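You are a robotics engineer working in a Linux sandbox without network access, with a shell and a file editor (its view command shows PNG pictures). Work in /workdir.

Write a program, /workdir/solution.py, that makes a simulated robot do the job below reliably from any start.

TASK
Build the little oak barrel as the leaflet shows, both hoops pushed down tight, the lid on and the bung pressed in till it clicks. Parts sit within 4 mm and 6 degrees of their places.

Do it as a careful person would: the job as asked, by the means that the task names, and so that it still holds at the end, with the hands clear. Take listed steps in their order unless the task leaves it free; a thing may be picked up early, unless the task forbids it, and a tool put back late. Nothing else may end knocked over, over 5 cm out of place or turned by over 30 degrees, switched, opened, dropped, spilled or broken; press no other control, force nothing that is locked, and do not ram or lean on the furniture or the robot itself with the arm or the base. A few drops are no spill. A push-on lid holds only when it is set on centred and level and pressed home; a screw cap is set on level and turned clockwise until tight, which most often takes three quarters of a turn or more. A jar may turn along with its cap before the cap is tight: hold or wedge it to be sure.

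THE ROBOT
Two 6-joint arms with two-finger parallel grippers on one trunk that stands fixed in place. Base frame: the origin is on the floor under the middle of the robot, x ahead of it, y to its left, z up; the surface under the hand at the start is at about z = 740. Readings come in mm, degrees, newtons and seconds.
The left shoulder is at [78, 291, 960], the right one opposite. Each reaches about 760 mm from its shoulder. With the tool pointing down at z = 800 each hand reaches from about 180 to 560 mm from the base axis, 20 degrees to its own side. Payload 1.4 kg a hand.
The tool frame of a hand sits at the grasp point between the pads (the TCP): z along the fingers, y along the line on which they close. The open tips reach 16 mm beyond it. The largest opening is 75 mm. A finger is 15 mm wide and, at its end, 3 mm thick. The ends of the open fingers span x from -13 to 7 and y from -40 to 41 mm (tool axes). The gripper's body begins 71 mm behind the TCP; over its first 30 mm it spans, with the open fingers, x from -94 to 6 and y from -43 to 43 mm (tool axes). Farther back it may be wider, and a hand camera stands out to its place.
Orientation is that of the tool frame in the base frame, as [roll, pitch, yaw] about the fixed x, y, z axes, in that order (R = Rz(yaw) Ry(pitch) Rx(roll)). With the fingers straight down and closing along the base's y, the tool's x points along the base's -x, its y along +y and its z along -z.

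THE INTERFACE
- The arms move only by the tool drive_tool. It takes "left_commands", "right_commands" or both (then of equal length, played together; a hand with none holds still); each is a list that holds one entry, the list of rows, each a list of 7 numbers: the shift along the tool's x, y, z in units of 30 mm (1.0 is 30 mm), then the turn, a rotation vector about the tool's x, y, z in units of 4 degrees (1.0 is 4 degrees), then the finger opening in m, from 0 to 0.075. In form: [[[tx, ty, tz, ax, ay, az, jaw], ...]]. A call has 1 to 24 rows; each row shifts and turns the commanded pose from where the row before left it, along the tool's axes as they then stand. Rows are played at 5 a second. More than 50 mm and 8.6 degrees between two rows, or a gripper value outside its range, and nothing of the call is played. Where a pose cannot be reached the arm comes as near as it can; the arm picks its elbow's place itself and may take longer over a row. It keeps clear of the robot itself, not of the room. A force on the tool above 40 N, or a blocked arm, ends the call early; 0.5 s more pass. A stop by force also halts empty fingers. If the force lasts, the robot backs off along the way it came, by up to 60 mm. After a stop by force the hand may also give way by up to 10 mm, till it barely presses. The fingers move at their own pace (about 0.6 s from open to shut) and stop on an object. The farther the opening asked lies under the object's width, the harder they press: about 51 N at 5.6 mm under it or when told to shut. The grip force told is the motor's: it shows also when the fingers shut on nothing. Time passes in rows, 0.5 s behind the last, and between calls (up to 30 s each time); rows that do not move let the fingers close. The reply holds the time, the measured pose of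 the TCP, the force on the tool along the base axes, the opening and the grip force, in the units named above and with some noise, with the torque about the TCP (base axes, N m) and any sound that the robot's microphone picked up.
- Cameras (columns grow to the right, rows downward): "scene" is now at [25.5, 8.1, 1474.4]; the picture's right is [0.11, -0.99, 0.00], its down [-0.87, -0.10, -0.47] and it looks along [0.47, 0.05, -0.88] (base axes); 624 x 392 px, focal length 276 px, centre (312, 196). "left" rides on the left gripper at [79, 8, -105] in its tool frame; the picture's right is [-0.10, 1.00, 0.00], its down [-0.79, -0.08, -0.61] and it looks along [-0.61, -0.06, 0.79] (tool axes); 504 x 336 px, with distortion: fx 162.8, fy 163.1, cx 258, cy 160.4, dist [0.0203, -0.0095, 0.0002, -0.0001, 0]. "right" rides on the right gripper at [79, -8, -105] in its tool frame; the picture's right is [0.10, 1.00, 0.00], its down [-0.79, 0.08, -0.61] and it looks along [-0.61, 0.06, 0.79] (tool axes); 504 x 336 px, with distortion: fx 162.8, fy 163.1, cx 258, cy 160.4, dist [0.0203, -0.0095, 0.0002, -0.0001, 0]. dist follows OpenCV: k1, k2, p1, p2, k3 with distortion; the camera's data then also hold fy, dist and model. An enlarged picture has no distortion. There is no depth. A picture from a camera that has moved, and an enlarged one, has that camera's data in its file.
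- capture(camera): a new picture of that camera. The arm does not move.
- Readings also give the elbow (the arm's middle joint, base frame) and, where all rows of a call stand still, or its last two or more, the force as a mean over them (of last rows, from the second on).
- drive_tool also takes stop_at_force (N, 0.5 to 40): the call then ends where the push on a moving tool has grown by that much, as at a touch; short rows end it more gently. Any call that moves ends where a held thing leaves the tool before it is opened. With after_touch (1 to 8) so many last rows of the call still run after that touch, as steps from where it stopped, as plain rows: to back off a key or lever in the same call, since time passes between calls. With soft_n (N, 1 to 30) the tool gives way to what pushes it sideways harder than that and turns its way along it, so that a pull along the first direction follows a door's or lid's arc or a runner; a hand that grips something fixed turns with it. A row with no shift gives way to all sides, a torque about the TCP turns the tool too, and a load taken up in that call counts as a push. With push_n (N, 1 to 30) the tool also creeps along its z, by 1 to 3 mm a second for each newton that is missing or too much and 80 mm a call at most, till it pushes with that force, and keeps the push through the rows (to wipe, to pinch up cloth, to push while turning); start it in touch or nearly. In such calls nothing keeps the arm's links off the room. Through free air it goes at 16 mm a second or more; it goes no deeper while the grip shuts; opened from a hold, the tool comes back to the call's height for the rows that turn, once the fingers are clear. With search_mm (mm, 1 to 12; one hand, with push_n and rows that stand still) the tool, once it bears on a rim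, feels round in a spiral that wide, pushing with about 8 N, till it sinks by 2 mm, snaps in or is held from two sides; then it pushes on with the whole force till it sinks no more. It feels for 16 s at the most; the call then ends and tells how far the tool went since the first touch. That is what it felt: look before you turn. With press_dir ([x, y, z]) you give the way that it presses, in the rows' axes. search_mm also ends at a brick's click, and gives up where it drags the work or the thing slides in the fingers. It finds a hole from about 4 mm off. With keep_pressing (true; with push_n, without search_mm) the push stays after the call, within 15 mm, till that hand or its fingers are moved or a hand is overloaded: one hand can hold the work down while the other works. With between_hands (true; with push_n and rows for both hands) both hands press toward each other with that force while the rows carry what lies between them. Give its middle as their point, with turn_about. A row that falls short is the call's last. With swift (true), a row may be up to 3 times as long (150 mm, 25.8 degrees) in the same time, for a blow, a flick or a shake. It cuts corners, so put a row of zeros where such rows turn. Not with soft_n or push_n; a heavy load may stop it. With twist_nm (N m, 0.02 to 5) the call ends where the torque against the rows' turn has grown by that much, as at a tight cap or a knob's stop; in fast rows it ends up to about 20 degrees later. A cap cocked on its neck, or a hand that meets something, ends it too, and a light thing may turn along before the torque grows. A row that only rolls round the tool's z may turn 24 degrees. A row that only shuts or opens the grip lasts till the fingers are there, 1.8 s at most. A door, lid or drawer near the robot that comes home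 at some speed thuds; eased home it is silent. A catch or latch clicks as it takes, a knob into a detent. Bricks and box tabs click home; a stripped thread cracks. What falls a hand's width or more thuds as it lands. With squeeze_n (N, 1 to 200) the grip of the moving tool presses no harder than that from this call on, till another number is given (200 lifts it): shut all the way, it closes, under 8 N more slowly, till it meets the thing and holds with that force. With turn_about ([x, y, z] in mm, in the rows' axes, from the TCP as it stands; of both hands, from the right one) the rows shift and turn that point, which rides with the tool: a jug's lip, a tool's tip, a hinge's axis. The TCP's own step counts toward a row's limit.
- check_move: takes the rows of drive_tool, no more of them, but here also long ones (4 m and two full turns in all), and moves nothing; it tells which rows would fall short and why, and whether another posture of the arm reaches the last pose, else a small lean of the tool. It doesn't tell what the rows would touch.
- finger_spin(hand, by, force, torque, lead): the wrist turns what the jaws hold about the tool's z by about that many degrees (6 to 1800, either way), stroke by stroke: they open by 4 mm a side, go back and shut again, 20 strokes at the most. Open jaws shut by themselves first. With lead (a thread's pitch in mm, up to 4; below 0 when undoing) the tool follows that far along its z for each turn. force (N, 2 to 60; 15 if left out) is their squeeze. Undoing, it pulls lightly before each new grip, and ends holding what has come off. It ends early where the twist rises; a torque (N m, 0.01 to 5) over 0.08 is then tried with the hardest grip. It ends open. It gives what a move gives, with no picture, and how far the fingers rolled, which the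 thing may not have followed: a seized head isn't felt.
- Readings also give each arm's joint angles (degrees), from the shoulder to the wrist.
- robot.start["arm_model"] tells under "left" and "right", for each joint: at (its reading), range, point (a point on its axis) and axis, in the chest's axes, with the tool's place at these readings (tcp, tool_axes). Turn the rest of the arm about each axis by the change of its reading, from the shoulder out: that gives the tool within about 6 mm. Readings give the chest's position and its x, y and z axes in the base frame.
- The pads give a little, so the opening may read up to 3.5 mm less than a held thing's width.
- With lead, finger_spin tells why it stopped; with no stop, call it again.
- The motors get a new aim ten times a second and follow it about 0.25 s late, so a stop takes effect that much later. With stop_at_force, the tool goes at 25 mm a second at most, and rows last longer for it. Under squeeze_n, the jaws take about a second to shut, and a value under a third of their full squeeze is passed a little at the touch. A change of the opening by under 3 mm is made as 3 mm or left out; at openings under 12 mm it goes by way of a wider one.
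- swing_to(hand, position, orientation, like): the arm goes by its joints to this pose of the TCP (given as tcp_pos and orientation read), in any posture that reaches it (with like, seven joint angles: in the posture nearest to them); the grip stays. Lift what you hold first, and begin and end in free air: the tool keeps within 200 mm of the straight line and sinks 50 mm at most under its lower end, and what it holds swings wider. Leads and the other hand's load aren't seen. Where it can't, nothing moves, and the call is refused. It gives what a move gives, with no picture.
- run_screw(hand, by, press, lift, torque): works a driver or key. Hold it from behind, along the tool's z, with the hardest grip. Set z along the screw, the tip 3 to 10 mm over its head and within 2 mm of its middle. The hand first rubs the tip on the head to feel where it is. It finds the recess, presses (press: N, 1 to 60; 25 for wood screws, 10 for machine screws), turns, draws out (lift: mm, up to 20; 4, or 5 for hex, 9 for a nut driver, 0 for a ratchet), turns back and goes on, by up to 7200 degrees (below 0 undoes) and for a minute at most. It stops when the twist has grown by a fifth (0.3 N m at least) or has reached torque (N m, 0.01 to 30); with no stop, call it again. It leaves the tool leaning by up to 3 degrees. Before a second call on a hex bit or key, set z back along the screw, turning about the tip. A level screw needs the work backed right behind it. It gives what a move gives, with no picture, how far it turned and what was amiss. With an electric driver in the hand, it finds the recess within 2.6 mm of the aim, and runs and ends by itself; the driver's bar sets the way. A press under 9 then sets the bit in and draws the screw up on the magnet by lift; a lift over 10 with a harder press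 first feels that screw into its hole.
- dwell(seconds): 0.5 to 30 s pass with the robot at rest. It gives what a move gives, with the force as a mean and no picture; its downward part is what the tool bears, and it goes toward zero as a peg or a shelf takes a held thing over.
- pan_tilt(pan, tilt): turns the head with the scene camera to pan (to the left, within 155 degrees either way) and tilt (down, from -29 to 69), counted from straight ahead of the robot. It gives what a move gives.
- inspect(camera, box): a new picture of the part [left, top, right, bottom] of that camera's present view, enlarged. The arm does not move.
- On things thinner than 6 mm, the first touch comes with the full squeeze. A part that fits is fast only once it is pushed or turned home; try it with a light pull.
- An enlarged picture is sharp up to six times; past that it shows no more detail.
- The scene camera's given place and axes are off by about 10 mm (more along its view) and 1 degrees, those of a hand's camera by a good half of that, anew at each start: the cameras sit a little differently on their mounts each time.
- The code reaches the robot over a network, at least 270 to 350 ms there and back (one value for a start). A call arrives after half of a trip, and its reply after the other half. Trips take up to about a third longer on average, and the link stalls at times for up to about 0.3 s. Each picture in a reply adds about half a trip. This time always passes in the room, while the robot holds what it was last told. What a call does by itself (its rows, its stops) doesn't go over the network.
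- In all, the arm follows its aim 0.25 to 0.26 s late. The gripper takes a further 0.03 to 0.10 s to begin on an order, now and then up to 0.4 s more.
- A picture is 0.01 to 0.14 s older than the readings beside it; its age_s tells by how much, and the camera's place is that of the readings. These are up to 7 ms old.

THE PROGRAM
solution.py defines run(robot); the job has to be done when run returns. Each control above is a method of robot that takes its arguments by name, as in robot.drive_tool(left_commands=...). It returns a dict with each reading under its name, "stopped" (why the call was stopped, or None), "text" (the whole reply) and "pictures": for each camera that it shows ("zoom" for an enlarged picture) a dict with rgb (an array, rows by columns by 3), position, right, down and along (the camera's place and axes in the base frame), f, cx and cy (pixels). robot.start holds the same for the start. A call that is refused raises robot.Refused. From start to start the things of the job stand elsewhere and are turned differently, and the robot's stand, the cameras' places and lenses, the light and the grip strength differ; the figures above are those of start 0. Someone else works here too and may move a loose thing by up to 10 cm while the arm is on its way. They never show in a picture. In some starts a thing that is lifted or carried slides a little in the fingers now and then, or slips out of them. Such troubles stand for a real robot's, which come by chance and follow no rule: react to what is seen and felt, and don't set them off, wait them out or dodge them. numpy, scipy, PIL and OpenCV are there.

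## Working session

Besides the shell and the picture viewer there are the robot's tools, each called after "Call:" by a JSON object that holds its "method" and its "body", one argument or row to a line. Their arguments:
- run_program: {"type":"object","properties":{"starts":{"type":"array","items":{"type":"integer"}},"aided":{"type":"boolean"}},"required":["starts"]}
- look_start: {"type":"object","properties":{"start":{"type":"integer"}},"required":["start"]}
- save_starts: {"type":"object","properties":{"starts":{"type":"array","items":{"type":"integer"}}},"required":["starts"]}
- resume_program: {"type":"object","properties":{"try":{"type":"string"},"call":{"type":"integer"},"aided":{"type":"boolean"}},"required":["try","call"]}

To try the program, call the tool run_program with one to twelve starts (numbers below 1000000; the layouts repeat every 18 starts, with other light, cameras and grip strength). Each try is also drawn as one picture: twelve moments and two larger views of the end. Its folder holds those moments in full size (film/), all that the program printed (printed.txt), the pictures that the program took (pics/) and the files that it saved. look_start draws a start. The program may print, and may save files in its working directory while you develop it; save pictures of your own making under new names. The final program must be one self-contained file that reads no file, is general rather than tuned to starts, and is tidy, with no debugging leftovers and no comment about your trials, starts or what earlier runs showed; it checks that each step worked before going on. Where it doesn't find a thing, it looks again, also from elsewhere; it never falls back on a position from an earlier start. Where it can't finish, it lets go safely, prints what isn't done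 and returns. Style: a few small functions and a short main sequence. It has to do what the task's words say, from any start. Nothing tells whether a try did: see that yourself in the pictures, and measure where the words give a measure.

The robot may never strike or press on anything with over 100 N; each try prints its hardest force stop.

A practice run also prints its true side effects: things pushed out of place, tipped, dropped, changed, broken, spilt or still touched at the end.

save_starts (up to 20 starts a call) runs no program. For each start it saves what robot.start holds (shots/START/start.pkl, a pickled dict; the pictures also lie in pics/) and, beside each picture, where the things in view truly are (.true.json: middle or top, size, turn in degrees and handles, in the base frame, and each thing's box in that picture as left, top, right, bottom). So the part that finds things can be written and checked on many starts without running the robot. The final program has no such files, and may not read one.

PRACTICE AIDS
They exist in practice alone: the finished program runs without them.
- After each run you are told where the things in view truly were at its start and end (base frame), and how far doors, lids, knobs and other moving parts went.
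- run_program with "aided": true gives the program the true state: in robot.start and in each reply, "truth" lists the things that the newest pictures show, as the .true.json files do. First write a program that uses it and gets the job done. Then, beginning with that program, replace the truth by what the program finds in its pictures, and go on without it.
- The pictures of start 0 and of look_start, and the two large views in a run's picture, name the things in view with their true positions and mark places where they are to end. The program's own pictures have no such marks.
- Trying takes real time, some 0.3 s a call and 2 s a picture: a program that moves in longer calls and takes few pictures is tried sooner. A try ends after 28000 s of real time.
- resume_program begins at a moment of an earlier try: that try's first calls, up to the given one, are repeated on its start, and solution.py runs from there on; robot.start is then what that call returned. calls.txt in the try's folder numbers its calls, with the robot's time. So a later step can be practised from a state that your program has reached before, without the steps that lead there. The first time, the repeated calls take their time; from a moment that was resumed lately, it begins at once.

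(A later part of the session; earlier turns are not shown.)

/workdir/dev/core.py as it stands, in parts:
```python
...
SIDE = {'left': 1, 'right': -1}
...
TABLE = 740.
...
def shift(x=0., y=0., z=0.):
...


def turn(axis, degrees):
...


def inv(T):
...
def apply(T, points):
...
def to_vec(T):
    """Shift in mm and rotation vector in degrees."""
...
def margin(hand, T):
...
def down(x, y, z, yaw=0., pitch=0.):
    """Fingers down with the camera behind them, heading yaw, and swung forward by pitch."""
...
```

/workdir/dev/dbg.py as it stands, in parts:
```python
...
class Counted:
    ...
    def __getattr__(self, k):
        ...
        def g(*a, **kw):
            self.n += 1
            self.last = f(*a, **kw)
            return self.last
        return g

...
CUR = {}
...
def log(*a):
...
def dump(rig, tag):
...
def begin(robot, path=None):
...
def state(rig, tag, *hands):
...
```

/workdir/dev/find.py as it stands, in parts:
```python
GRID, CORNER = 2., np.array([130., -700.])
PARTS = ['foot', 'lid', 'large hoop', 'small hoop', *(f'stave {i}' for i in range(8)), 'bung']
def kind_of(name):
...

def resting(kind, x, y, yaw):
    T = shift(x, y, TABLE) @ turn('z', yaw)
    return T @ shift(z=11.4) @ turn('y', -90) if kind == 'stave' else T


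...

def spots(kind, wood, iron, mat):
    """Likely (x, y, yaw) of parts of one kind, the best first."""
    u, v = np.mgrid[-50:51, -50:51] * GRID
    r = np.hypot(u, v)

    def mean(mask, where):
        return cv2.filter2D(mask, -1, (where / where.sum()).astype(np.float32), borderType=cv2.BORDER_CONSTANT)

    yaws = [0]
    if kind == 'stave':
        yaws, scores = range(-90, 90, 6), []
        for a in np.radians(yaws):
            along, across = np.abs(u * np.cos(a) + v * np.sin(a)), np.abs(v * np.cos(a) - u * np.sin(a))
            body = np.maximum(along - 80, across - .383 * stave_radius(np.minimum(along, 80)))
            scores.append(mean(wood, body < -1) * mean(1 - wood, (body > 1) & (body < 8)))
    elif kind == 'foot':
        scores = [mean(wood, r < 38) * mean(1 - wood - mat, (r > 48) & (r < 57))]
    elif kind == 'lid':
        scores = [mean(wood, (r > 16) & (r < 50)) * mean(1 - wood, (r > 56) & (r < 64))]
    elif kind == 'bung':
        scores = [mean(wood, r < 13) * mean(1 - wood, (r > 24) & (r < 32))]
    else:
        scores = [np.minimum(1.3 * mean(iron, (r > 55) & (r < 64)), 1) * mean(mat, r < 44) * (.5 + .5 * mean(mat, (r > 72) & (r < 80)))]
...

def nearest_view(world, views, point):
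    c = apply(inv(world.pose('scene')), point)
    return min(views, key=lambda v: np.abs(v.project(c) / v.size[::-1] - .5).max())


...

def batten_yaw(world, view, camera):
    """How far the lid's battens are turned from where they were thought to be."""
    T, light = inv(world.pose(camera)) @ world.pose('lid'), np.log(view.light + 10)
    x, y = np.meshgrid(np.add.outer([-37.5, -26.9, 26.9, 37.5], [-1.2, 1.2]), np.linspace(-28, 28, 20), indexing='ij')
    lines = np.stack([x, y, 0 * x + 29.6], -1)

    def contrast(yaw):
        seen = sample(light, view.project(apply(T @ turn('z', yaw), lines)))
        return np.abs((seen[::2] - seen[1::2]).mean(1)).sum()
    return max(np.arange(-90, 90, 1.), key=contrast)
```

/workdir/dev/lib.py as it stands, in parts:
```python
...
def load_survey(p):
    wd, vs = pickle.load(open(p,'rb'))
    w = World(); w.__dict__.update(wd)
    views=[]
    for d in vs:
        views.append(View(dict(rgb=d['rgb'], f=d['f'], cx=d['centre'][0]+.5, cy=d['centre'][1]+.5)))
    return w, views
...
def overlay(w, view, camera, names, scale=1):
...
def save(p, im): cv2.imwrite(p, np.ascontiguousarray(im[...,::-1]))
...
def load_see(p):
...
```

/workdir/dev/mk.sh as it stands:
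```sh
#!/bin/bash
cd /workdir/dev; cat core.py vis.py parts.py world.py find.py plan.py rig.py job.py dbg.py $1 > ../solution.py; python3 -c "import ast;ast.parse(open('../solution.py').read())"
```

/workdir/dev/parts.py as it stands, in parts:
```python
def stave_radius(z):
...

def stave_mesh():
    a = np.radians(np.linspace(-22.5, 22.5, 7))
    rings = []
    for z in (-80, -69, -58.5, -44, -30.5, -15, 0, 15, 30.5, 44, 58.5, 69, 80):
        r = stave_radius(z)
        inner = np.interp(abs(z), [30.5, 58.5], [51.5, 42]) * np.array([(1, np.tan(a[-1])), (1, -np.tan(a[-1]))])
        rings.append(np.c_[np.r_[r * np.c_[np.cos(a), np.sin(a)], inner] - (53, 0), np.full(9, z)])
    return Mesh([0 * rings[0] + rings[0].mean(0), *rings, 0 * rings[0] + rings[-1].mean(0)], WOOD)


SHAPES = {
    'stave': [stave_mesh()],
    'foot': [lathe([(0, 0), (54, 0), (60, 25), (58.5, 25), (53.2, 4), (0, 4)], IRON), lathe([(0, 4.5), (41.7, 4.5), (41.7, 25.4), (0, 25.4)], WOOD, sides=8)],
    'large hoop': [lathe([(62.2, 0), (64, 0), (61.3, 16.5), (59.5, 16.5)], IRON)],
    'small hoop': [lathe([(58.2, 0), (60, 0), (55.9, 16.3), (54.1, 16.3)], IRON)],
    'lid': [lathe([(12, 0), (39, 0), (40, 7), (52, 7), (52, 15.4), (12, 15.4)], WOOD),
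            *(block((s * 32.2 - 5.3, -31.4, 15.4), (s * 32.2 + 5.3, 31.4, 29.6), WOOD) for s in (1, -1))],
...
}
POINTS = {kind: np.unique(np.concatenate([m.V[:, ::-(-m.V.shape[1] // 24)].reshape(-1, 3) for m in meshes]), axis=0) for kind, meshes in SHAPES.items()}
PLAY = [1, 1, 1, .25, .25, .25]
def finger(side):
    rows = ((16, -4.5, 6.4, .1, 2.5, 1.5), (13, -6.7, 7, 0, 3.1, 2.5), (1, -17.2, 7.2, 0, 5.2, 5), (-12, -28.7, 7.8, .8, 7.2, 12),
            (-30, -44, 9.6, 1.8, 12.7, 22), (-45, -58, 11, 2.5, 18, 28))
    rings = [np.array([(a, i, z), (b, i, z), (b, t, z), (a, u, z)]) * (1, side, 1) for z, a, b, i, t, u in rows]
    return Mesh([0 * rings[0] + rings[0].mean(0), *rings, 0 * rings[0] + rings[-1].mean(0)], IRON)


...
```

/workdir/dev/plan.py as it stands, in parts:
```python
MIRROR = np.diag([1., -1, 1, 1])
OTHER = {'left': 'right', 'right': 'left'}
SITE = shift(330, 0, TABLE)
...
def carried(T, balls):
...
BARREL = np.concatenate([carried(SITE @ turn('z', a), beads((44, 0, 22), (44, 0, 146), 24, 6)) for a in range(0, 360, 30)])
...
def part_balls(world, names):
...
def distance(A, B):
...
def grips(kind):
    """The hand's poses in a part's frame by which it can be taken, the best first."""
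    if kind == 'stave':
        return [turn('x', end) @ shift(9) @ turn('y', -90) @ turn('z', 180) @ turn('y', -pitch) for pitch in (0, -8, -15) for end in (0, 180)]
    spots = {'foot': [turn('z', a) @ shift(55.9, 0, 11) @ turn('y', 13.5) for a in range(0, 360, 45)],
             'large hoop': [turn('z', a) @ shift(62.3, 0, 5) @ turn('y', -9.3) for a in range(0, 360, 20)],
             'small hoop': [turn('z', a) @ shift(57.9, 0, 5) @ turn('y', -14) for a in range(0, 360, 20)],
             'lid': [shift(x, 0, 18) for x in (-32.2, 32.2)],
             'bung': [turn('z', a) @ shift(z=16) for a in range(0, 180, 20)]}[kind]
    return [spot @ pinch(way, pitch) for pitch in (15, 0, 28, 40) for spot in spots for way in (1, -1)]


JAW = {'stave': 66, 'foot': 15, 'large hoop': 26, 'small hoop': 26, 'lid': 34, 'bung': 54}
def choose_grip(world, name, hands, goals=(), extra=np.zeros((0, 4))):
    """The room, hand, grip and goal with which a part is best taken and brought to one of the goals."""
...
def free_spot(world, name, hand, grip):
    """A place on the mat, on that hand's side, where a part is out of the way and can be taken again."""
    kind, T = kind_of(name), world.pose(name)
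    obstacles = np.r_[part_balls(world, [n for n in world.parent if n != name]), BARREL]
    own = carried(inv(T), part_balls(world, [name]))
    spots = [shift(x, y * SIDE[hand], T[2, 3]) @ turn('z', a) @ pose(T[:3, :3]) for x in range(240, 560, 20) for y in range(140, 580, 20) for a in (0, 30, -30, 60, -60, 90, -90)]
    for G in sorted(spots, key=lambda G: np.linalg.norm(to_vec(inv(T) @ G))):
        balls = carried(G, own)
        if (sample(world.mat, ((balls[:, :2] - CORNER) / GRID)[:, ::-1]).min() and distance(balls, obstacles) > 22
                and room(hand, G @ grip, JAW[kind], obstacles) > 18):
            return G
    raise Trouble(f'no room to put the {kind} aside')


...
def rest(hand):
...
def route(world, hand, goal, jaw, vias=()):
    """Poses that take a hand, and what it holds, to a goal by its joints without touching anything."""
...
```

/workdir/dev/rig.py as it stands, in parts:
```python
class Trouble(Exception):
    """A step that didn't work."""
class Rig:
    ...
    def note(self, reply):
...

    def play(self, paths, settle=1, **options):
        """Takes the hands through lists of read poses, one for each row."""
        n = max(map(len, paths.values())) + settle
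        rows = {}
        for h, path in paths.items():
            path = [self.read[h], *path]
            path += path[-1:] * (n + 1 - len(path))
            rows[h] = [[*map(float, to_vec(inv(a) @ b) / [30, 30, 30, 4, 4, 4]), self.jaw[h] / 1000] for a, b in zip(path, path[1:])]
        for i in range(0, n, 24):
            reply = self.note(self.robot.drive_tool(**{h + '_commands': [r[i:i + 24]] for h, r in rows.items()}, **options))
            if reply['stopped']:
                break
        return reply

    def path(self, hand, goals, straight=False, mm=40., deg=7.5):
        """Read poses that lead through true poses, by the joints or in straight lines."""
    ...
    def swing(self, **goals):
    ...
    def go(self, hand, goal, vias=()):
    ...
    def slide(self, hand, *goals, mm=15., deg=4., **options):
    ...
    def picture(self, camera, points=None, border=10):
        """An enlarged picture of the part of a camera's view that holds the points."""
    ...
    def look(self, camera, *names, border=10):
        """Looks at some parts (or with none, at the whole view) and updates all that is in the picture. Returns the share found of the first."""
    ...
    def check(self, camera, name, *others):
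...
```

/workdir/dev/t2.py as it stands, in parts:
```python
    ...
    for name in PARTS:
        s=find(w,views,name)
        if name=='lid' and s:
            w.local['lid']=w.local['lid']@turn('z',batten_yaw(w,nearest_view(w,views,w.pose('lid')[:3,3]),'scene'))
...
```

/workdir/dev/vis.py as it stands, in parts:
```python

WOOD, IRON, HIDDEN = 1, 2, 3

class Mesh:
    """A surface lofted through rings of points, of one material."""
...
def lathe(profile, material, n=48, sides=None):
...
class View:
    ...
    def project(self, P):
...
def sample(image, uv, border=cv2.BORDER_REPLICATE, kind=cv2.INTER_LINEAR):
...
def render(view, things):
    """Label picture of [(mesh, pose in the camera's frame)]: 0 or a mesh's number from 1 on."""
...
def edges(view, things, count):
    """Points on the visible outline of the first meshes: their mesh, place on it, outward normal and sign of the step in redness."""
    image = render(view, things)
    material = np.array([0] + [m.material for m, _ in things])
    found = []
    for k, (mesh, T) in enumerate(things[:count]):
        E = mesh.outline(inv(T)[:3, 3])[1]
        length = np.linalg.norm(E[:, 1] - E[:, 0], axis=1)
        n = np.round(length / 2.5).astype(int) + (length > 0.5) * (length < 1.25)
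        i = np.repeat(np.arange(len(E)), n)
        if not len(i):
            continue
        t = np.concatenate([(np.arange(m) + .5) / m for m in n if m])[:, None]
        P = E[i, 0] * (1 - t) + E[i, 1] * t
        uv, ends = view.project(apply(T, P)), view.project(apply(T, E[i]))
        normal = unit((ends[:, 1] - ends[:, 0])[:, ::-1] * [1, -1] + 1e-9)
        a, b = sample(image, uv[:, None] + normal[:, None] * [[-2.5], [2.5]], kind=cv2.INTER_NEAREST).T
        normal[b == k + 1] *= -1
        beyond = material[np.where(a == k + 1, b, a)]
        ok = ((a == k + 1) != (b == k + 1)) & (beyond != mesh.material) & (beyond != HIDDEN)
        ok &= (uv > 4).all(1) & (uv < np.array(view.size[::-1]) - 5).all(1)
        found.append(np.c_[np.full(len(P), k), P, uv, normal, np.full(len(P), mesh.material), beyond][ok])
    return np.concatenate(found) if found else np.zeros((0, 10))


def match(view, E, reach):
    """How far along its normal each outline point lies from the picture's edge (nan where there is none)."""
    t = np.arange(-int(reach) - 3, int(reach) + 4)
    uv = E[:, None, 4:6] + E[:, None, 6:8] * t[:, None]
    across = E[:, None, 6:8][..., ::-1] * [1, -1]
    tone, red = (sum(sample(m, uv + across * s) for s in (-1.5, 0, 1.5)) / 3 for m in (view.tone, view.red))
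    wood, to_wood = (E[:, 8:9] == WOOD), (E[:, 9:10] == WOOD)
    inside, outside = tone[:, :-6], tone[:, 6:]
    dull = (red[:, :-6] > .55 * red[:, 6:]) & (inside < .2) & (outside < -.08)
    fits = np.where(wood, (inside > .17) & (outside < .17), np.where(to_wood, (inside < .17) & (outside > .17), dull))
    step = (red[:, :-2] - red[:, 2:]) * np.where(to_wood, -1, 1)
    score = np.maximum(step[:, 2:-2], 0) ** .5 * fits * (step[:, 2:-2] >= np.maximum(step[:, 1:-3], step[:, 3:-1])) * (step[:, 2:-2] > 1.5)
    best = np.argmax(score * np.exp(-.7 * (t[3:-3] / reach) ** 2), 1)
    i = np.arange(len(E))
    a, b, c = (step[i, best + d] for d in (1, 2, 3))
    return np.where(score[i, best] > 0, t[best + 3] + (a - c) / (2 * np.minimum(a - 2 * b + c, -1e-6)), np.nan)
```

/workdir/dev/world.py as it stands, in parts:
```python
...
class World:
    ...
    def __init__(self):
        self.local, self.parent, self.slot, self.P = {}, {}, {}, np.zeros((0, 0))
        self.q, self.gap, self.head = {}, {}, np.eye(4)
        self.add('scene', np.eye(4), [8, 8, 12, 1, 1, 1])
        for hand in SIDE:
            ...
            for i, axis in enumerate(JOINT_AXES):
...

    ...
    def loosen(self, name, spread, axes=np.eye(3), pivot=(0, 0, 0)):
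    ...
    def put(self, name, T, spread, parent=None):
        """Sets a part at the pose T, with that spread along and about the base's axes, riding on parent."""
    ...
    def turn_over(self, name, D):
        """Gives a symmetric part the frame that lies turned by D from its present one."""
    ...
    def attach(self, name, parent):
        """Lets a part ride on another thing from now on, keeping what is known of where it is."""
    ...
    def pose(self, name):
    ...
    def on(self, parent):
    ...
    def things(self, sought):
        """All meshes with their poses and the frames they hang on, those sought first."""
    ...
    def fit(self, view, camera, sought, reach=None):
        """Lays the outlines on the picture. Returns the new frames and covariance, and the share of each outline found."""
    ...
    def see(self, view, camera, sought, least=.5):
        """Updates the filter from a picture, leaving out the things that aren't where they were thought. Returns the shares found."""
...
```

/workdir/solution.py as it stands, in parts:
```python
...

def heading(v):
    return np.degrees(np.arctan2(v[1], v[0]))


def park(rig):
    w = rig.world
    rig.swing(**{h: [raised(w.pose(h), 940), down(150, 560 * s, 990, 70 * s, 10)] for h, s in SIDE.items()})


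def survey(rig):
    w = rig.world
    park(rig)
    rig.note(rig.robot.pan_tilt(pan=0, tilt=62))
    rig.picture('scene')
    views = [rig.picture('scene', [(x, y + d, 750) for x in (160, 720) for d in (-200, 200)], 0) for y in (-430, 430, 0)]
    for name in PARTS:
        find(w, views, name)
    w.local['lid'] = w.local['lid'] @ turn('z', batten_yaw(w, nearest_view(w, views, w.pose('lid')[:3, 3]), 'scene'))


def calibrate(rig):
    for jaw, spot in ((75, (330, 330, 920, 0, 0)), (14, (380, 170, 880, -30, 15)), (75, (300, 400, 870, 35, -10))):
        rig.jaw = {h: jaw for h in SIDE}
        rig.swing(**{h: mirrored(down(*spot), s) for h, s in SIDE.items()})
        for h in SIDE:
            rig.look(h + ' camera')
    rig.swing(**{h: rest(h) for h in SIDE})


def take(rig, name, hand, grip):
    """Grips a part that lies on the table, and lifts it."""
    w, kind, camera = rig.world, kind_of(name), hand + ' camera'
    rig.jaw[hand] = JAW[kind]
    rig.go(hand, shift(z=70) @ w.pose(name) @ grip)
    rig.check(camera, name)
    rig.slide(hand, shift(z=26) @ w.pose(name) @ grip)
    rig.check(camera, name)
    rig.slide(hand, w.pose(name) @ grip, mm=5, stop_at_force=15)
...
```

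View /workdir/pics/a.png

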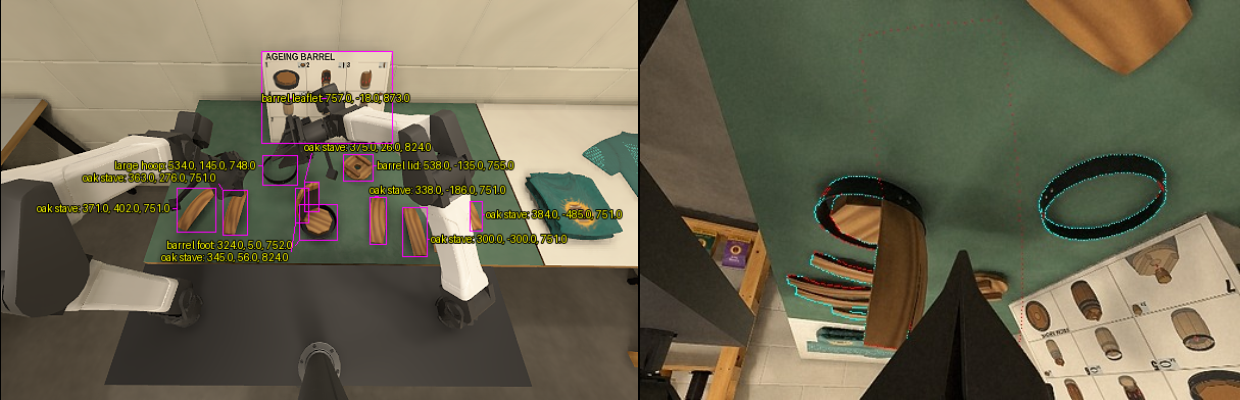

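```bash
cd /workdir/dev; python3 - <<'E'
s=open('vis.py').read()
s=s.replace("WOOD, IRON, HIDDEN = 1, 2, 3","WOOD, IRON, DARK, HIDDEN = 1, 2, 3, 4")
s=s.replace("& (beyond != mesh.material) & (beyond != HIDDEN)","& np.isin(beyond, {WOOD: [0, IRON, DARK], IRON: [0, WOOD]}.get(mesh.material, []))")
s=s.replace("""    fits = np.where(wood, (inside > .17) & (outside < .17), np.where(to_wood, (inside < .17) & (outside > .17), dull))""",
"""    plain = np.where(E[:, 9:10] == DARK, red[:, 6:] < .5 * red[:, :-6], outside < .17)
    fits = np.where(wood, (inside > .17) & plain, np.where(to_wood, (inside < .17) & (outside > .17), dull))""")
open('vis.py','w').write(s)
s=open('parts.py').read()
i=s.index('def stave_mesh'); j=s.index('SHAPES')
s=s[:i]+'''def loft(rings, material):
    rings = np.array(rings, float)
    return Mesh([0 * rings[0] + rings[0].mean(0), *rings, 0 * rings[0] + rings[-1].mean(0)], material)


def stave_meshes():
    """A stave, with x outward and z along it, and its charred inside."""
    a = np.radians(np.linspace(-22.5, 22.5, 7))
    wood, char = [], []
    for z in (-80, -69, -58.5, -44, -30.5, -15, 0, 15, 30.5, 44, 58.5, 69, 80):
        inner = np.interp(abs(z), [30.5, 58.5], [51.5, 42]) * np.array([(1, np.tan(a[-1])), (1, -np.tan(a[-1]))])
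        wood.append(np.c_[np.r_[stave_radius(z) * np.c_[np.cos(a), np.sin(a)], inner] - (53, 0), np.full(9, z)])
        char.append(wood[-1][[-2, -1, -1, -2]] - np.outer([.2, .2, .1, .1], [1, 0, 0]))
    return [loft(wood, WOOD), loft(char[2:-2], DARK)]


'''+s[j:]
s=s.replace("'stave': [stave_mesh()]","'stave': stave_meshes()")
s=s.replace("(52, 15.4), (12, 15.4)], WOOD),","(52, 15.4), (12, 15.4)], WOOD), lathe([(0, -1), (12, -1), (12, 0), (0, 0)], DARK),")
s=s.replace("""    rings = [np.array([(a, i, z), (b, i, z), (b, t, z), (a, u, z)]) * (1, side, 1) for z, a, b, i, t, u in rows]
    return Mesh([0 * rings[0] + rings[0].mean(0), *rings, 0 * rings[0] + rings[-1].mean(0)], IRON)""","""    return loft([np.array([(a, i, z), (b, i, z), (b, t, z), (a, u, z)]) * (1, side, 1) for z, a, b, i, t, u in rows], IRON)""")
s=s.replace("for m in meshes]), axis=0)","for m in meshes if m.material != DARK]), axis=0)")
open('parts.py','w').write(s)
E
cat > t8.py <<'E'
exec(open('lib.py').read())
ims=[]
for n,name in ((107,'stave 1'),(109,'stave 1'),(114,'stave 1'),(76,'stave 0')):
    w,v,cam,s=load_see(f'../runs/015_start4/see{n:03d}.pkl')
    if w.parent[name]!='foot':
        L=w.local[name]; w.loosen(name,[3,0,3,0,3,0],L[:3,:3].T,inv(L)[:3,3])
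    t=time.time(); sh=w.see(v,cam,s); print({k:round(x,2) for k,x in sh.items() if x}, round(time.time()-t,1))
    ims.append(overlay(w,v,cam,s))
    w.attach(name,'foot'); P=w.P[w.slot[name],w.slot[name]]; A=np.c_[np.eye(3),-np.radians(np.cross([-6,0,-80],np.eye(3)).T)]
    print('bottom sd',np.sqrt(np.diag(A@P@A.T)),np.sqrt(np.diag(P))[3:], apply(w.local[name],(-6,0,-80)))
save('../pics/a.png',np.vstack([np.hstack(ims[:2]),np.hstack(ims[2:])]))
E
python3 t8.py
```

```text
{'foot': np.float64(0.77), 'lid': np.float64(0.84), 'large hoop': np.float64(0.92), 'stave 0': np.float64(0.89), 'stave 1': np.float64(0.76), 'stave 2': np.float64(0.57), 'stave 6': np.float64(0.93), 'stave 7': np.float64(0.82), 'bung': np.float64(0.8)} 0.2
bottom sd [0.31 0.83 1.09] [0.46 0.16 0.46] [43.19 45.41 31.76]
{'foot': np.float64(0.81), 'lid': np.float64(0.89), 'large hoop': np.float64(0.92), 'stave 0': np.float64(0.71), 'stave 1': np.float64(0.73), 'stave 2': np.float64(0.6), 'stave 6': np.float64(0.98), 'stave 7': np.float64(0.9), 'bung': np.float64(0.72)} 0.1
bottom sd [0.3  0.86 1.08] [0.5  0.15 0.43] [35.32 34.87 31.47]
{'foot': np.float64(0.82), 'lid': np.float64(0.92), 'large hoop': np.float64(0.95), 'stave 1': np.float64(0.89), 'stave 2': np.float64(0.53), 'right': np.float64(0.84)} 0.2
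bottom sd [0.54 0.59 0.78] [0.4  0.25 0.67] [34.16 33.37  3.95]
{'foot': np.float64(0.76), 'large hoop': np.float64(0.88), 'small hoop': np.float64(0.86), 'stave 0': np.float64(0.83), 'stave 1': np.float64(0.68), 'stave 3': np.float64(0.67), 'stave 5': np.float64(0.71)} 0.1
bottom sd [0.32 0.7  0.82] [0.48 0.18 0.5 ] [49.83 -0.23 33.04]
```

View /workdir/pics/a.png

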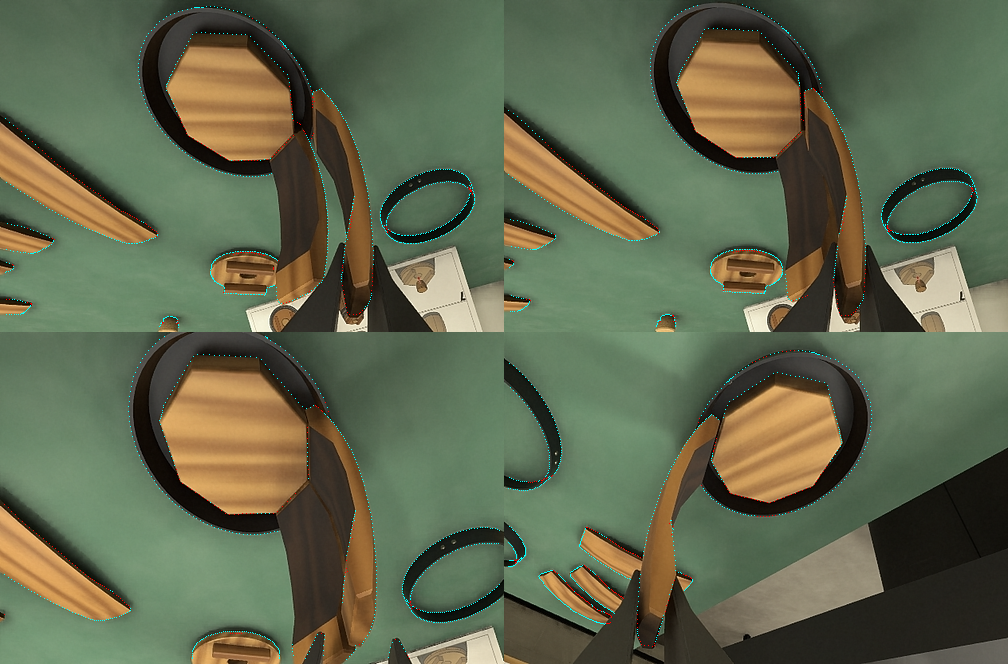

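```bash
cd /workdir/dev; python3 - <<'E'
s=open('find.py').read()
i=s.index('def resting'); j=s.index('def spots')
s=s[:i]+'''def heading(v):
    return np.degrees(np.arctan2(v[1], v[0]))


def lies(kind):
    """The ways in which a part can lie on the table, the usual one first."""
    return {'foot': [turn('z', a) for a in (0, 15, 30)],
            'stave': [shift(z=11.2) @ turn('y', -90), shift(z=11) @ turn('y', 90),
                      *(shift(z=20.3) @ turn('x', a) @ turn('y', -90) for a in (112.5, -112.5))]}.get(kind, [np.eye(4)])


def table_spread(kind, across):
    return [across, across, .5, *([1, .3] if kind == 'stave' else [.2, .2]), across / 3]


def top_view(world, views, camera):
    """Masks of wood, iron and mat as seen from above, without the things already known."""
    x, y = np.meshgrid(CORNER[0] + GRID * np.arange(330), CORNER[1] + GRID * np.arange(700), indexing='ij')
    C = inv(world.pose(camera))
    c = apply(C, np.stack([x, y, 0 * x + TABLE + 14], -1))
    tone, light = np.zeros((2, *x.shape), np.float32)
    for view in views:
        uv = view.project(c)
        inside = ((uv > 0) & (uv < np.array(view.size[::-1]) - 1)).all(-1) & (c[..., 2] > 1)
        mat_light = np.median(view.light[view.tone < -.1]) if (view.tone < -.1).any() else 100
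        known = cv2.dilate(render(view, [(m, C @ T) for _, m, T, _ in world.things([])]), np.ones((5, 5))) > 0
        tone[inside] = sample(np.where(known, np.float32(-.2), view.tone), uv)[inside]
        light[inside] = sample(np.where(known, np.float32(1), view.light / mat_light), uv)[inside]
    wood, iron = (tone > .17) & (light > .3), (light > 0) & (light < .55) & (tone < .17)
    mat = (tone < -.08) & ~iron
    if world.mat is None:
        _, labels, stats, _ = cv2.connectedComponentsWithStats(mat.astype(np.uint8))
        world.mat = cv2.morphologyEx((labels == np.argmax(np.r_[0, stats[1:, 4]])).astype(np.uint8), cv2.MORPH_CLOSE, np.ones((75, 75)))
    return [(m * world.mat).astype(np.float32) for m in (wood, iron, mat)]


'''+s[j:]
s=s.replace("scores.append(mean(wood, body < -1) * mean(1 - wood, (body > 1) & (body < 8)))","scores.append(mean(np.maximum(wood, .8 * iron), body < -1) * mean(1 - wood, (body > 1) & (body < 8)))")
i=s.index('def nearest_view'); j=s.index('def batten_yaw')
s=s[:i]+'''def nearest_view(world, views, camera, point):
    c = apply(inv(world.pose(camera)), point)
    return min(views, key=lambda v: np.abs(v.project(c) / v.size[::-1] - .5).max())


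def find(world, views, camera, name):
    """Looks for a part on the table, and enters it if it is there."""
    kind, best = kind_of(name), (.5, None)
    world.parent.pop(name, None)
    for x, y, yaw in spots(kind, *top_view(world, views, camera)):
        view = nearest_view(world, views, camera, (x, y, TABLE))
        for lie in lies(kind):
            world.put(name, shift(x, y, TABLE) @ turn('z', yaw) @ lie, table_spread(kind, 25))
            local, P, share = world.fit(view, camera, [name], 10)
            score = (share[name] or 0) * (charred_as_seen(world, view, camera, name) if kind == 'stave' else 1)
            best = max(best, (score, (local, P, view)), key=lambda b: b[0])
        if kind == 'stave' and best[1]:
            break
    if best[1] is None:
        world.parent.pop(name, None)
        return False
    world.local, world.P, view = best[1]
    if kind == 'lid':
        world.turn_over(name, turn('z', batten_yaw(world, view, camera)))
    return True


def charred_as_seen(world, view, camera, name):
    """The share of a stave's face that is light where its wood should show, and dark where its charred inside should."""
    T = inv(world.pose(camera)) @ world.pose(name)
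    label = render(view, [(mesh, T) for mesh in SHAPES['stave']])
    bright = view.red > .35 * np.percentile(view.red[label > 0], 95) if label.any() else label
    return ((label == 1) == bright)[label > 0].mean() ** .5 if label.any() else 0


'''+s[j:]
open('find.py','w').write(s)
s=open('world.py').read()
s=s.replace("self.q, self.gap, self.head = {}, {}, np.eye(4)","self.q, self.gap, self.head, self.mat = {}, {}, np.eye(4), None")
open('world.py','w').write(s)
s=open('plan.py').read()
s=s.replace("    own = carried(inv(T), part_balls(world, [name]))\n","    own, mat = carried(inv(T), part_balls(world, [name])), cv2.erode(world.mat, np.ones((21, 21)), borderValue=0)\n").replace("sample(world.mat,","sample(mat,")
s=s.replace("shift(62.3, 0, 5)","shift(62, 0, 7)").replace("shift(57.9, 0, 5)","shift(57.4, 0, 7)")
open('plan.py','w').write(s)
s=open('rig.py').read()
s=s.replace("""            if reply['stopped']:
                break
""","""            if reply['stopped']:
                if 'stop_at_force' in options and not any(self.lost(h) for h in paths):
                    break
                raise Trouble(reply['stopped'])
""")
s=s.replace('''    def play(self''','''    def lost(self, hand):
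        return bool(self.world.on(hand)) and self.world.gap[hand] < .7

    def play(self''')
open('rig.py','w').write(s)
s=open('dbg.py').read()
s=s.replace("""            return self.last
""","""            r = self.last
            extra = [l for l in r.get('text', '').split('\\n') if l and not l.startswith(('left_', 'right_', 'time_s', 'chest', 'head pan'))] if k in ('drive_tool', 'dwell') else []
            if extra or r.get('stopped'):
                log(f'   !! [{self.n}]', r.get('stopped'), '|', ' / '.join(extra)[:300])
            return self.last
""")
open('dbg.py','w').write(s)
E
cat > job.py <<'E'

MEETING = {-1: shift(330, 140, 950) @ turn('z', 105) @ turn('y', -40) @ turn('x', -10),
           1: shift(283, 115, 927) @ turn('z', 72) @ turn('y', -53) @ turn('x', -12)}
WIDTH = {'stave': 47.5, 'foot': 2.6, 'large hoop': 2.6, 'small hoop': 2.6, 'lid': 10, 'bung': 29}
STAVES = [n for n in PARTS if kind_of(n) == 'stave']
FLOOR, TOP = 4, 164
HEEL = (-6, 0, -80)


def mirrored(T, side):
    return T if side > 0 else MIRROR @ T @ MIRROR


def face_grip(way, back=0.):
    """The hand on the top end of a stave, a finger on each face."""
    return shift(-5.7, 0, 70) @ turn('y', -13) @ shift(z=back) @ turn('x', 180) @ turn('z', 90 * way) @ turn('y', -20) @ shift(5.5)


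def seat(azimuth, out=0., up=0., lean=1.5):
    """A stave's pose in the foot's frame."""
    return turn('z', azimuth) @ shift(47 + out, 0, FLOOR + up) @ turn('y', lean) @ inv(shift(*HEEL))


def holding(world, name, T):
    """The hand's pose that brings the part it holds to T."""
    return T @ inv(world.local[name])


def survey(rig):
    """Checks the parts with the head camera, and looks for those that are missing."""
    w = rig.world
    rig.swing(**{h: route(w, h, rest(h) if w.on(h) else down(150, 560 * s, 990, 70 * s, 10), rig.jaw[h]) for h, s in SIDE.items()})
    rig.note(rig.robot.pan_tilt(pan=0, tilt=62))
    rig.picture('scene')
    views = [rig.picture('scene', [(x, y + d, 750) for x in (160, 720) for d in (-200, 200)], 0) for y in (-430, 430, 0)]
    for view in views:
        near = [n for n in w.on(None) if nearest_view(w, views, 'scene', w.pose(n)[:3, 3]) is view]
        for name, share in w.see(view, 'scene', near).items():
            if share is not None and share < .5:
                w.parent.pop(name)
    for name in PARTS:
        if name not in w.parent:
            found = find(w, views, 'scene', name)
            log('find', name, found and to_vec(w.pose(name)))


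def calibrate(rig):
    for jaw, spot in ((75, (330, 330, 920, 0, 0)), (14, (380, 170, 880, -30, 15)), (75, (300, 400, 870, 35, -10))):
        rig.jaw = {h: jaw for h in SIDE}
        rig.swing(**{h: mirrored(down(*spot), s) for h, s in SIDE.items()})
        for h in SIDE:
            rig.look(h + ' camera')
    rig.swing(**{h: rest(h) for h in SIDE})


def regard(rig, name, *others, border=10):
    """Looks at a part in the hand, which may have slid between the fingers."""
    w = rig.world
    L = inv(w.local[name])
    w.loosen(name, [2, .1, 2, .3, 2, .3], L[:3, :3], L[:3, 3])
    rig.check(w.parent[name] + ' camera', name, *others, border=border)
    log('    in hand', to_vec(w.local[name] @ L))


def take(rig, name, hand, grip):
    """Grips a part that lies on the table, and lifts it."""
    w, kind, camera = rig.world, kind_of(name), hand + ' camera'
    rig.jaw[hand] = JAW[kind]
    rig.go(hand, shift(z=70) @ w.pose(name) @ grip)
    rig.check(camera, name)
    rig.slide(hand, shift(z=26) @ w.pose(name) @ grip)
    rig.check(camera, name)
    rig.slide(hand, w.pose(name) @ grip, mm=5, stop_at_force=15)
    gap = rig.grip(hand, 0)
    state(rig, 'gripped', hand)
    w.attach(name, hand)
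    w.loosen(name, [1.5, 1.5, 1.5, 3, 3, 3], pivot=grip[:3, 3])
    rig.slide(hand, shift(z=70) @ w.pose(hand), mm=15)
    rig.check(camera, name)
    state(rig, 'lifted', hand)
    log('in hand', to_vec(w.local[name] @ grip))


def put_down(rig, name, goal):
    w, hand, kind = rig.world, rig.world.parent[name], kind_of(name)
    rig.go(hand, holding(w, name, shift(z=50) @ goal))
    regard(rig, name)
    rig.slide(hand, holding(w, name, shift(z=10) @ goal))
    rig.slide(hand, holding(w, name, shift(z=-1.5) @ goal), mm=3, stop_at_force=10)
    state(rig, 'put', hand)
    rig.grip(hand, JAW[kind])
    w.put(name, goal, table_spread(kind, 4))
    rig.slide(hand, shift(z=70) @ w.pose(hand))
    rig.check(hand + ' camera', name)
    rig.go(hand, rest(hand))


def clear_site(rig):
    """Puts aside the parts that would be in the barrel's way, or out of reach behind it."""
    w = rig.world
    for name in [n for n in w.on(None) if n != 'foot']:
        if distance(part_balls(w, [name]), BARREL) > 12 and choose_grip(w, name, SIDE, extra=BARREL)[0] > 12:
            continue
        y = w.pose(name)[1, 3]
        middle = np.median([w.pose(n)[1, 3] for n in STAVES]) if name in STAVES and abs(y) < 70 else 0
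        _, hand, grip, _ = choose_grip(w, name, ['left' if y > middle else 'right'])
        goal = free_spot(w, name, hand, grip)
        log('aside', name, hand, goal[:3, 3])
        take(rig, name, hand, grip)
        put_down(rig, name, goal)


def set_foot(rig):
    """Sets the foot where both hands reach all round it, with a corner toward the robot."""
    w = rig.world
    w.turn_over('foot', turn('z', -45 * np.floor(heading(w.pose('foot')[:3, 0]) / 45)))
    _, hand, grip, goal = choose_grip(w, 'foot', SIDE, [SITE @ turn('z', 22.5)])
    take(rig, 'foot', hand, grip)
    put_down(rig, 'foot', goal)


def hand_over(rig, name, way):
    w, giver = rig.world, rig.world.parent[name]
    taker, side = OTHER[giver], SIDE[giver]
    if w.local[name][0, 2] > 0:
        w.turn_over(name, turn('x', 180))
    grip = lambda back: mirrored(face_grip(way, back), side)
    rig.jaw[taker] = 38
    rig.go(giver, holding(w, name, mirrored(MEETING[way], side)))
    regard(rig, name)
    rig.go(taker, w.pose(name) @ grip(75))
    rig.look(taker + ' camera', name)
    rig.slide(taker, w.pose(name) @ grip(38))
    rig.look(taker + ' camera', name)
    rig.slide(taker, w.pose(name) @ grip(0), mm=8)
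    gap = rig.grip(taker, 0)
    state(rig, 'both', taker, giver)
    w.attach(name, taker)
    w.loosen(name, [1, 1, 1, 1, 1.5, 1.5], pivot=(-3, 0, 60))
    rig.grip(giver, 70)
    rig.slide(giver, w.pose(giver) @ shift(z=-50), mm=20)
    rig.look(giver + ' camera', name)
    rig.look(taker + ' camera', name)
    log('in hand', to_vec(inv(grip(0)) @ inv(w.local[name])))
    rig.go(giver, rest(giver))


def insert(rig, name, azimuth):
    w, hand = rig.world, rig.world.parent[name]
    camera = hand + ' camera'
    at = lambda out, up, a=azimuth: holding(w, name, w.pose('foot') @ seat(a, out, up))
    rel = lambda: to_vec(inv(w.pose('foot') @ seat(azimuth, lean=0) @ shift(*HEEL)) @ w.pose(name) @ shift(*HEEL))
    rig.go(hand, at(40, 45), [at(70, 60, azimuth + d) for d in (-30, 30, -60, 60)])
    regard(rig, name, 'foot')
    rig.slide(hand, at(14, 30), mm=10)
    rig.look(camera, 'foot', name)
    rig.slide(hand, at(3.5, 28), mm=5)
    rig.look(camera, 'foot', name)
    state(rig, f'above {rel()}', hand)
    rig.slide(hand, at(3.3, 25), at(3, 14), at(1.5, 6), mm=3, stop_at_force=10)
    state(rig, f'in {rel()}', hand)
    rig.slide(hand, at(.5, -1.5), mm=2, stop_at_force=8)
    state(rig, f'seated {rel()}', hand)
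    rig.grip(hand, 28)
    w.attach(name, 'foot')
    w.loosen('foot', [.5, .5, 0, 0, 0, .3])
    for n in w.on('foot'):
        w.loosen(n, [.5, .5, .3, .7, 1, .7], pivot=HEEL)
    rig.slide(hand, shift(*45 * (w.pose(name) @ turn('y', -13))[:3, 2]) @ w.pose(hand), mm=10)
    share = rig.look(camera, name, 'foot')
    log('stands', share, rel())
    rig.go(hand, rest(hand))


def stand_stave(rig):
    """Picks a stave up by its edges, passes it to the other hand and stands it in the groove, working from the far side to the near."""
    w = rig.world
    loose = {h: [n for n in STAVES if w.parent[n] is None and w.pose(n)[1, 3] * s > 0] for h, s in SIDE.items()}
    giver = max(SIDE, key=lambda h: len(loose[h]))
    name = min(loose[giver], key=lambda n: abs(w.pose(n)[1, 3]))
    taken = [round(heading(w.local[n][:3, 3]) / 45) % 8 for n in w.on('foot')]
    slots = sorted((45 * k for k in range(8) if k not in taken), key=lambda a: -SIDE[giver] * heading((w.pose('foot') @ turn('z', a))[:3, 0]))
    azimuth = slots[len(loose[giver]) - 1]
    way = max((1, -1), key=lambda way: margin(OTHER[giver], w.pose('foot') @ seat(azimuth, 40, 45) @ mirrored(face_grip(way), SIDE[giver])))
    log('==', name, giver, azimuth, way)
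    take(rig, name, giver, choose_grip(w, name, [giver])[2])
    hand_over(rig, name, way)
    insert(rig, name, azimuth)


def recover(rig):
    w = rig.world
    for hand in SIDE:
        if rig.lost(hand):
            w.parent.pop(w.on(hand)[0])
            rig.jaw[hand] = 40
    survey(rig)
    for hand in SIDE:
        rig.go(hand, rest(hand))
E
cat > e6.py <<'E'

def run(robot):
    rig = begin(robot, '/workdir/runs/015_start4/ck_s2.pkl')
    CUR['keep'] = True
    w = rig.world
    w.mat = None
    while len(w.on('foot')) < 8:
        try:
            stand_stave(rig)
            dump(rig, f's{len(w.on("foot"))}')
        except Trouble as e:
            log('TROUBLE', e)
            dump(rig, f't{rig.robot.n}')
            recover(rig)
            if rig.robot.n > 450: break
E
./mk.sh e6.py;  sed -i "s/find(w,views,name)/find(w,views,'scene',name)/; s/^        if name=='lid' and s:/        if 0:/" t2.py; sed -i 's/    w = World(); w.__dict__.update(wd)/    w = World(); w.__dict__.update(wd)/' lib.py; python3 t2.py | cut -c1-700
```

```text
7 [('barrel ', 460, 101, 88.0), ('oak sta', 297, -58, -147.0), ('oak sta', 281, -140, -155.0), ('oak sta', 282, -227, -172.0), ('oak sta', 255, -346, 151.0), ('oak sta', 286, 171, -144.0), ('oak sta', 302, 275, -144.0), ('oak sta', 286, 358, 121.0), ('oak sta', 274, 498, 138.0), ('large h', 503, 280, 150.0), ('small h', 456, 530, -68.0), ('barrel ', 473, -51, 114.0), ('cork bu', 313, 66, 28.0)]
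foot 1; lid 1; large hoop 1; small hoop 1; stave 0 1; stave 1 1; stave 2 1; stave 3 1; stave 4 1; stave 5 1; stave 6 1; stave 7 1; bung 1; 
foot [482. 101. 740.] -1; lid [495. -52. 740.] -66; large hoop [526. 283. 740.] 0; small hoop [476. 535. 740.] 0; stave 0 [318. -60. 751.] -174; stave 1 [ 303. -230.  751.] -178; stave 2 [305. 359. 751.] -179; stave 3 [321. 276. 751.] -176; stave 4 [ 302. -143.  751.] 177; stave 5 [305. 170. 751.] -171; stave 6 [292. 501. 751.] 155; stave 7 [ 276. -349.  751.] 177; bung [332.  65. 740.] 0; 7.3453898429870605
10 [('barrel ', 453, 155, -108.0), ('oak sta', 283, 11, -169.0), ('oak sta', 293, -87, -152.0), ('oak sta', 268, -178, -166.0), ('oak sta', 291, -304, 150.0), ('oak sta', 277, 241, -158.0), ('oak sta', 261, 339, -136.0), ('oak sta', 275, 423, 122.0), ('oak sta', 259, 515, 172.0), ('large h', 493, 312, -180.0), ('small h', 464, 490, 175.0), ('barrel ', 455, -18, -95.0), ('cork bu', 407, -190, 13.0), ('barrel ', 688, 94, -89.0)]
foot 1; lid 1; large hoop 1; small hoop 1; stave 0 1; stave 1 1; stave 2 1; stave 3 1; stave 4 1; stave 5 1; stave 6 1; stave 7 1; bung 1; 
foot [466. 156. 740.] 26; lid [466. -18. 740.] 85; large hoop [509. 316. 740.] 0; small hoop [481. 495. 740.] 0; stave 0 [293.  11. 751.] 162; stave 1 [303. -86. 751.] 179; stave 2 [289. 243. 751.] 175; stave 3 [ 299. -303.  751.] 175; stave 4 [ 277. -178.  751.] -173; stave 5 [273. 343. 751.] -169; stave 6 [289. 428. 751.] -179; stave 7 [273. 521. 751.] -172; bung [ 416. -191.  740.] 0; 7.212773084640503
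15 [('barrel ', 273, -37, -7.0), ('oak sta', 304, -159, -163.0), ('oak sta', 273, -242, -151.0), ('oak sta', 248, -328, -167.0), ('oak sta', 275, -406, 152.0), ('oak sta', 270, 93, -154.0), ('oak sta', 317, 193, -154.0), ('oak sta', 244, 277, 118.0), ('oak sta', 271, 354, 166.0), ('large h', 462, 59, 163.0), ('small h', 459, 360, -85.0), ('barrel ', 474, -214, -110.0), ('cork bu', 414, -536, 64.0), ('barrel ', 666, -55, -90.0)]
foot 1; lid 1; large hoop 1; small hoop 1; stave 0 1; stave 1 1; stave 2 1; stave 3 1; stave 4 1; stave 5 1; stave 6 1; stave 7 1; bung 1; 
foot [282. -37. 740.] 38; lid [ 487. -214.  740.] 70; large hoop [474.  63. 740.] 0; small hoop [469. 366. 740.] 0; stave 0 [280.  95. 751.] 180; stave 1 [326. 196. 751.] 174; stave 2 [ 315. -159.  751.] 169; stave 3 [ 284. -243.  751.] -179; stave 4 [ 287. -408.  751.] 178; stave 5 [279. 359. 751.] -177; stave 6 [ 259. -329.  751.] -173; stave 7 [252. 281. 751.] 177; bung [ 428. -538.  740.] 0; 7.211989641189575
```

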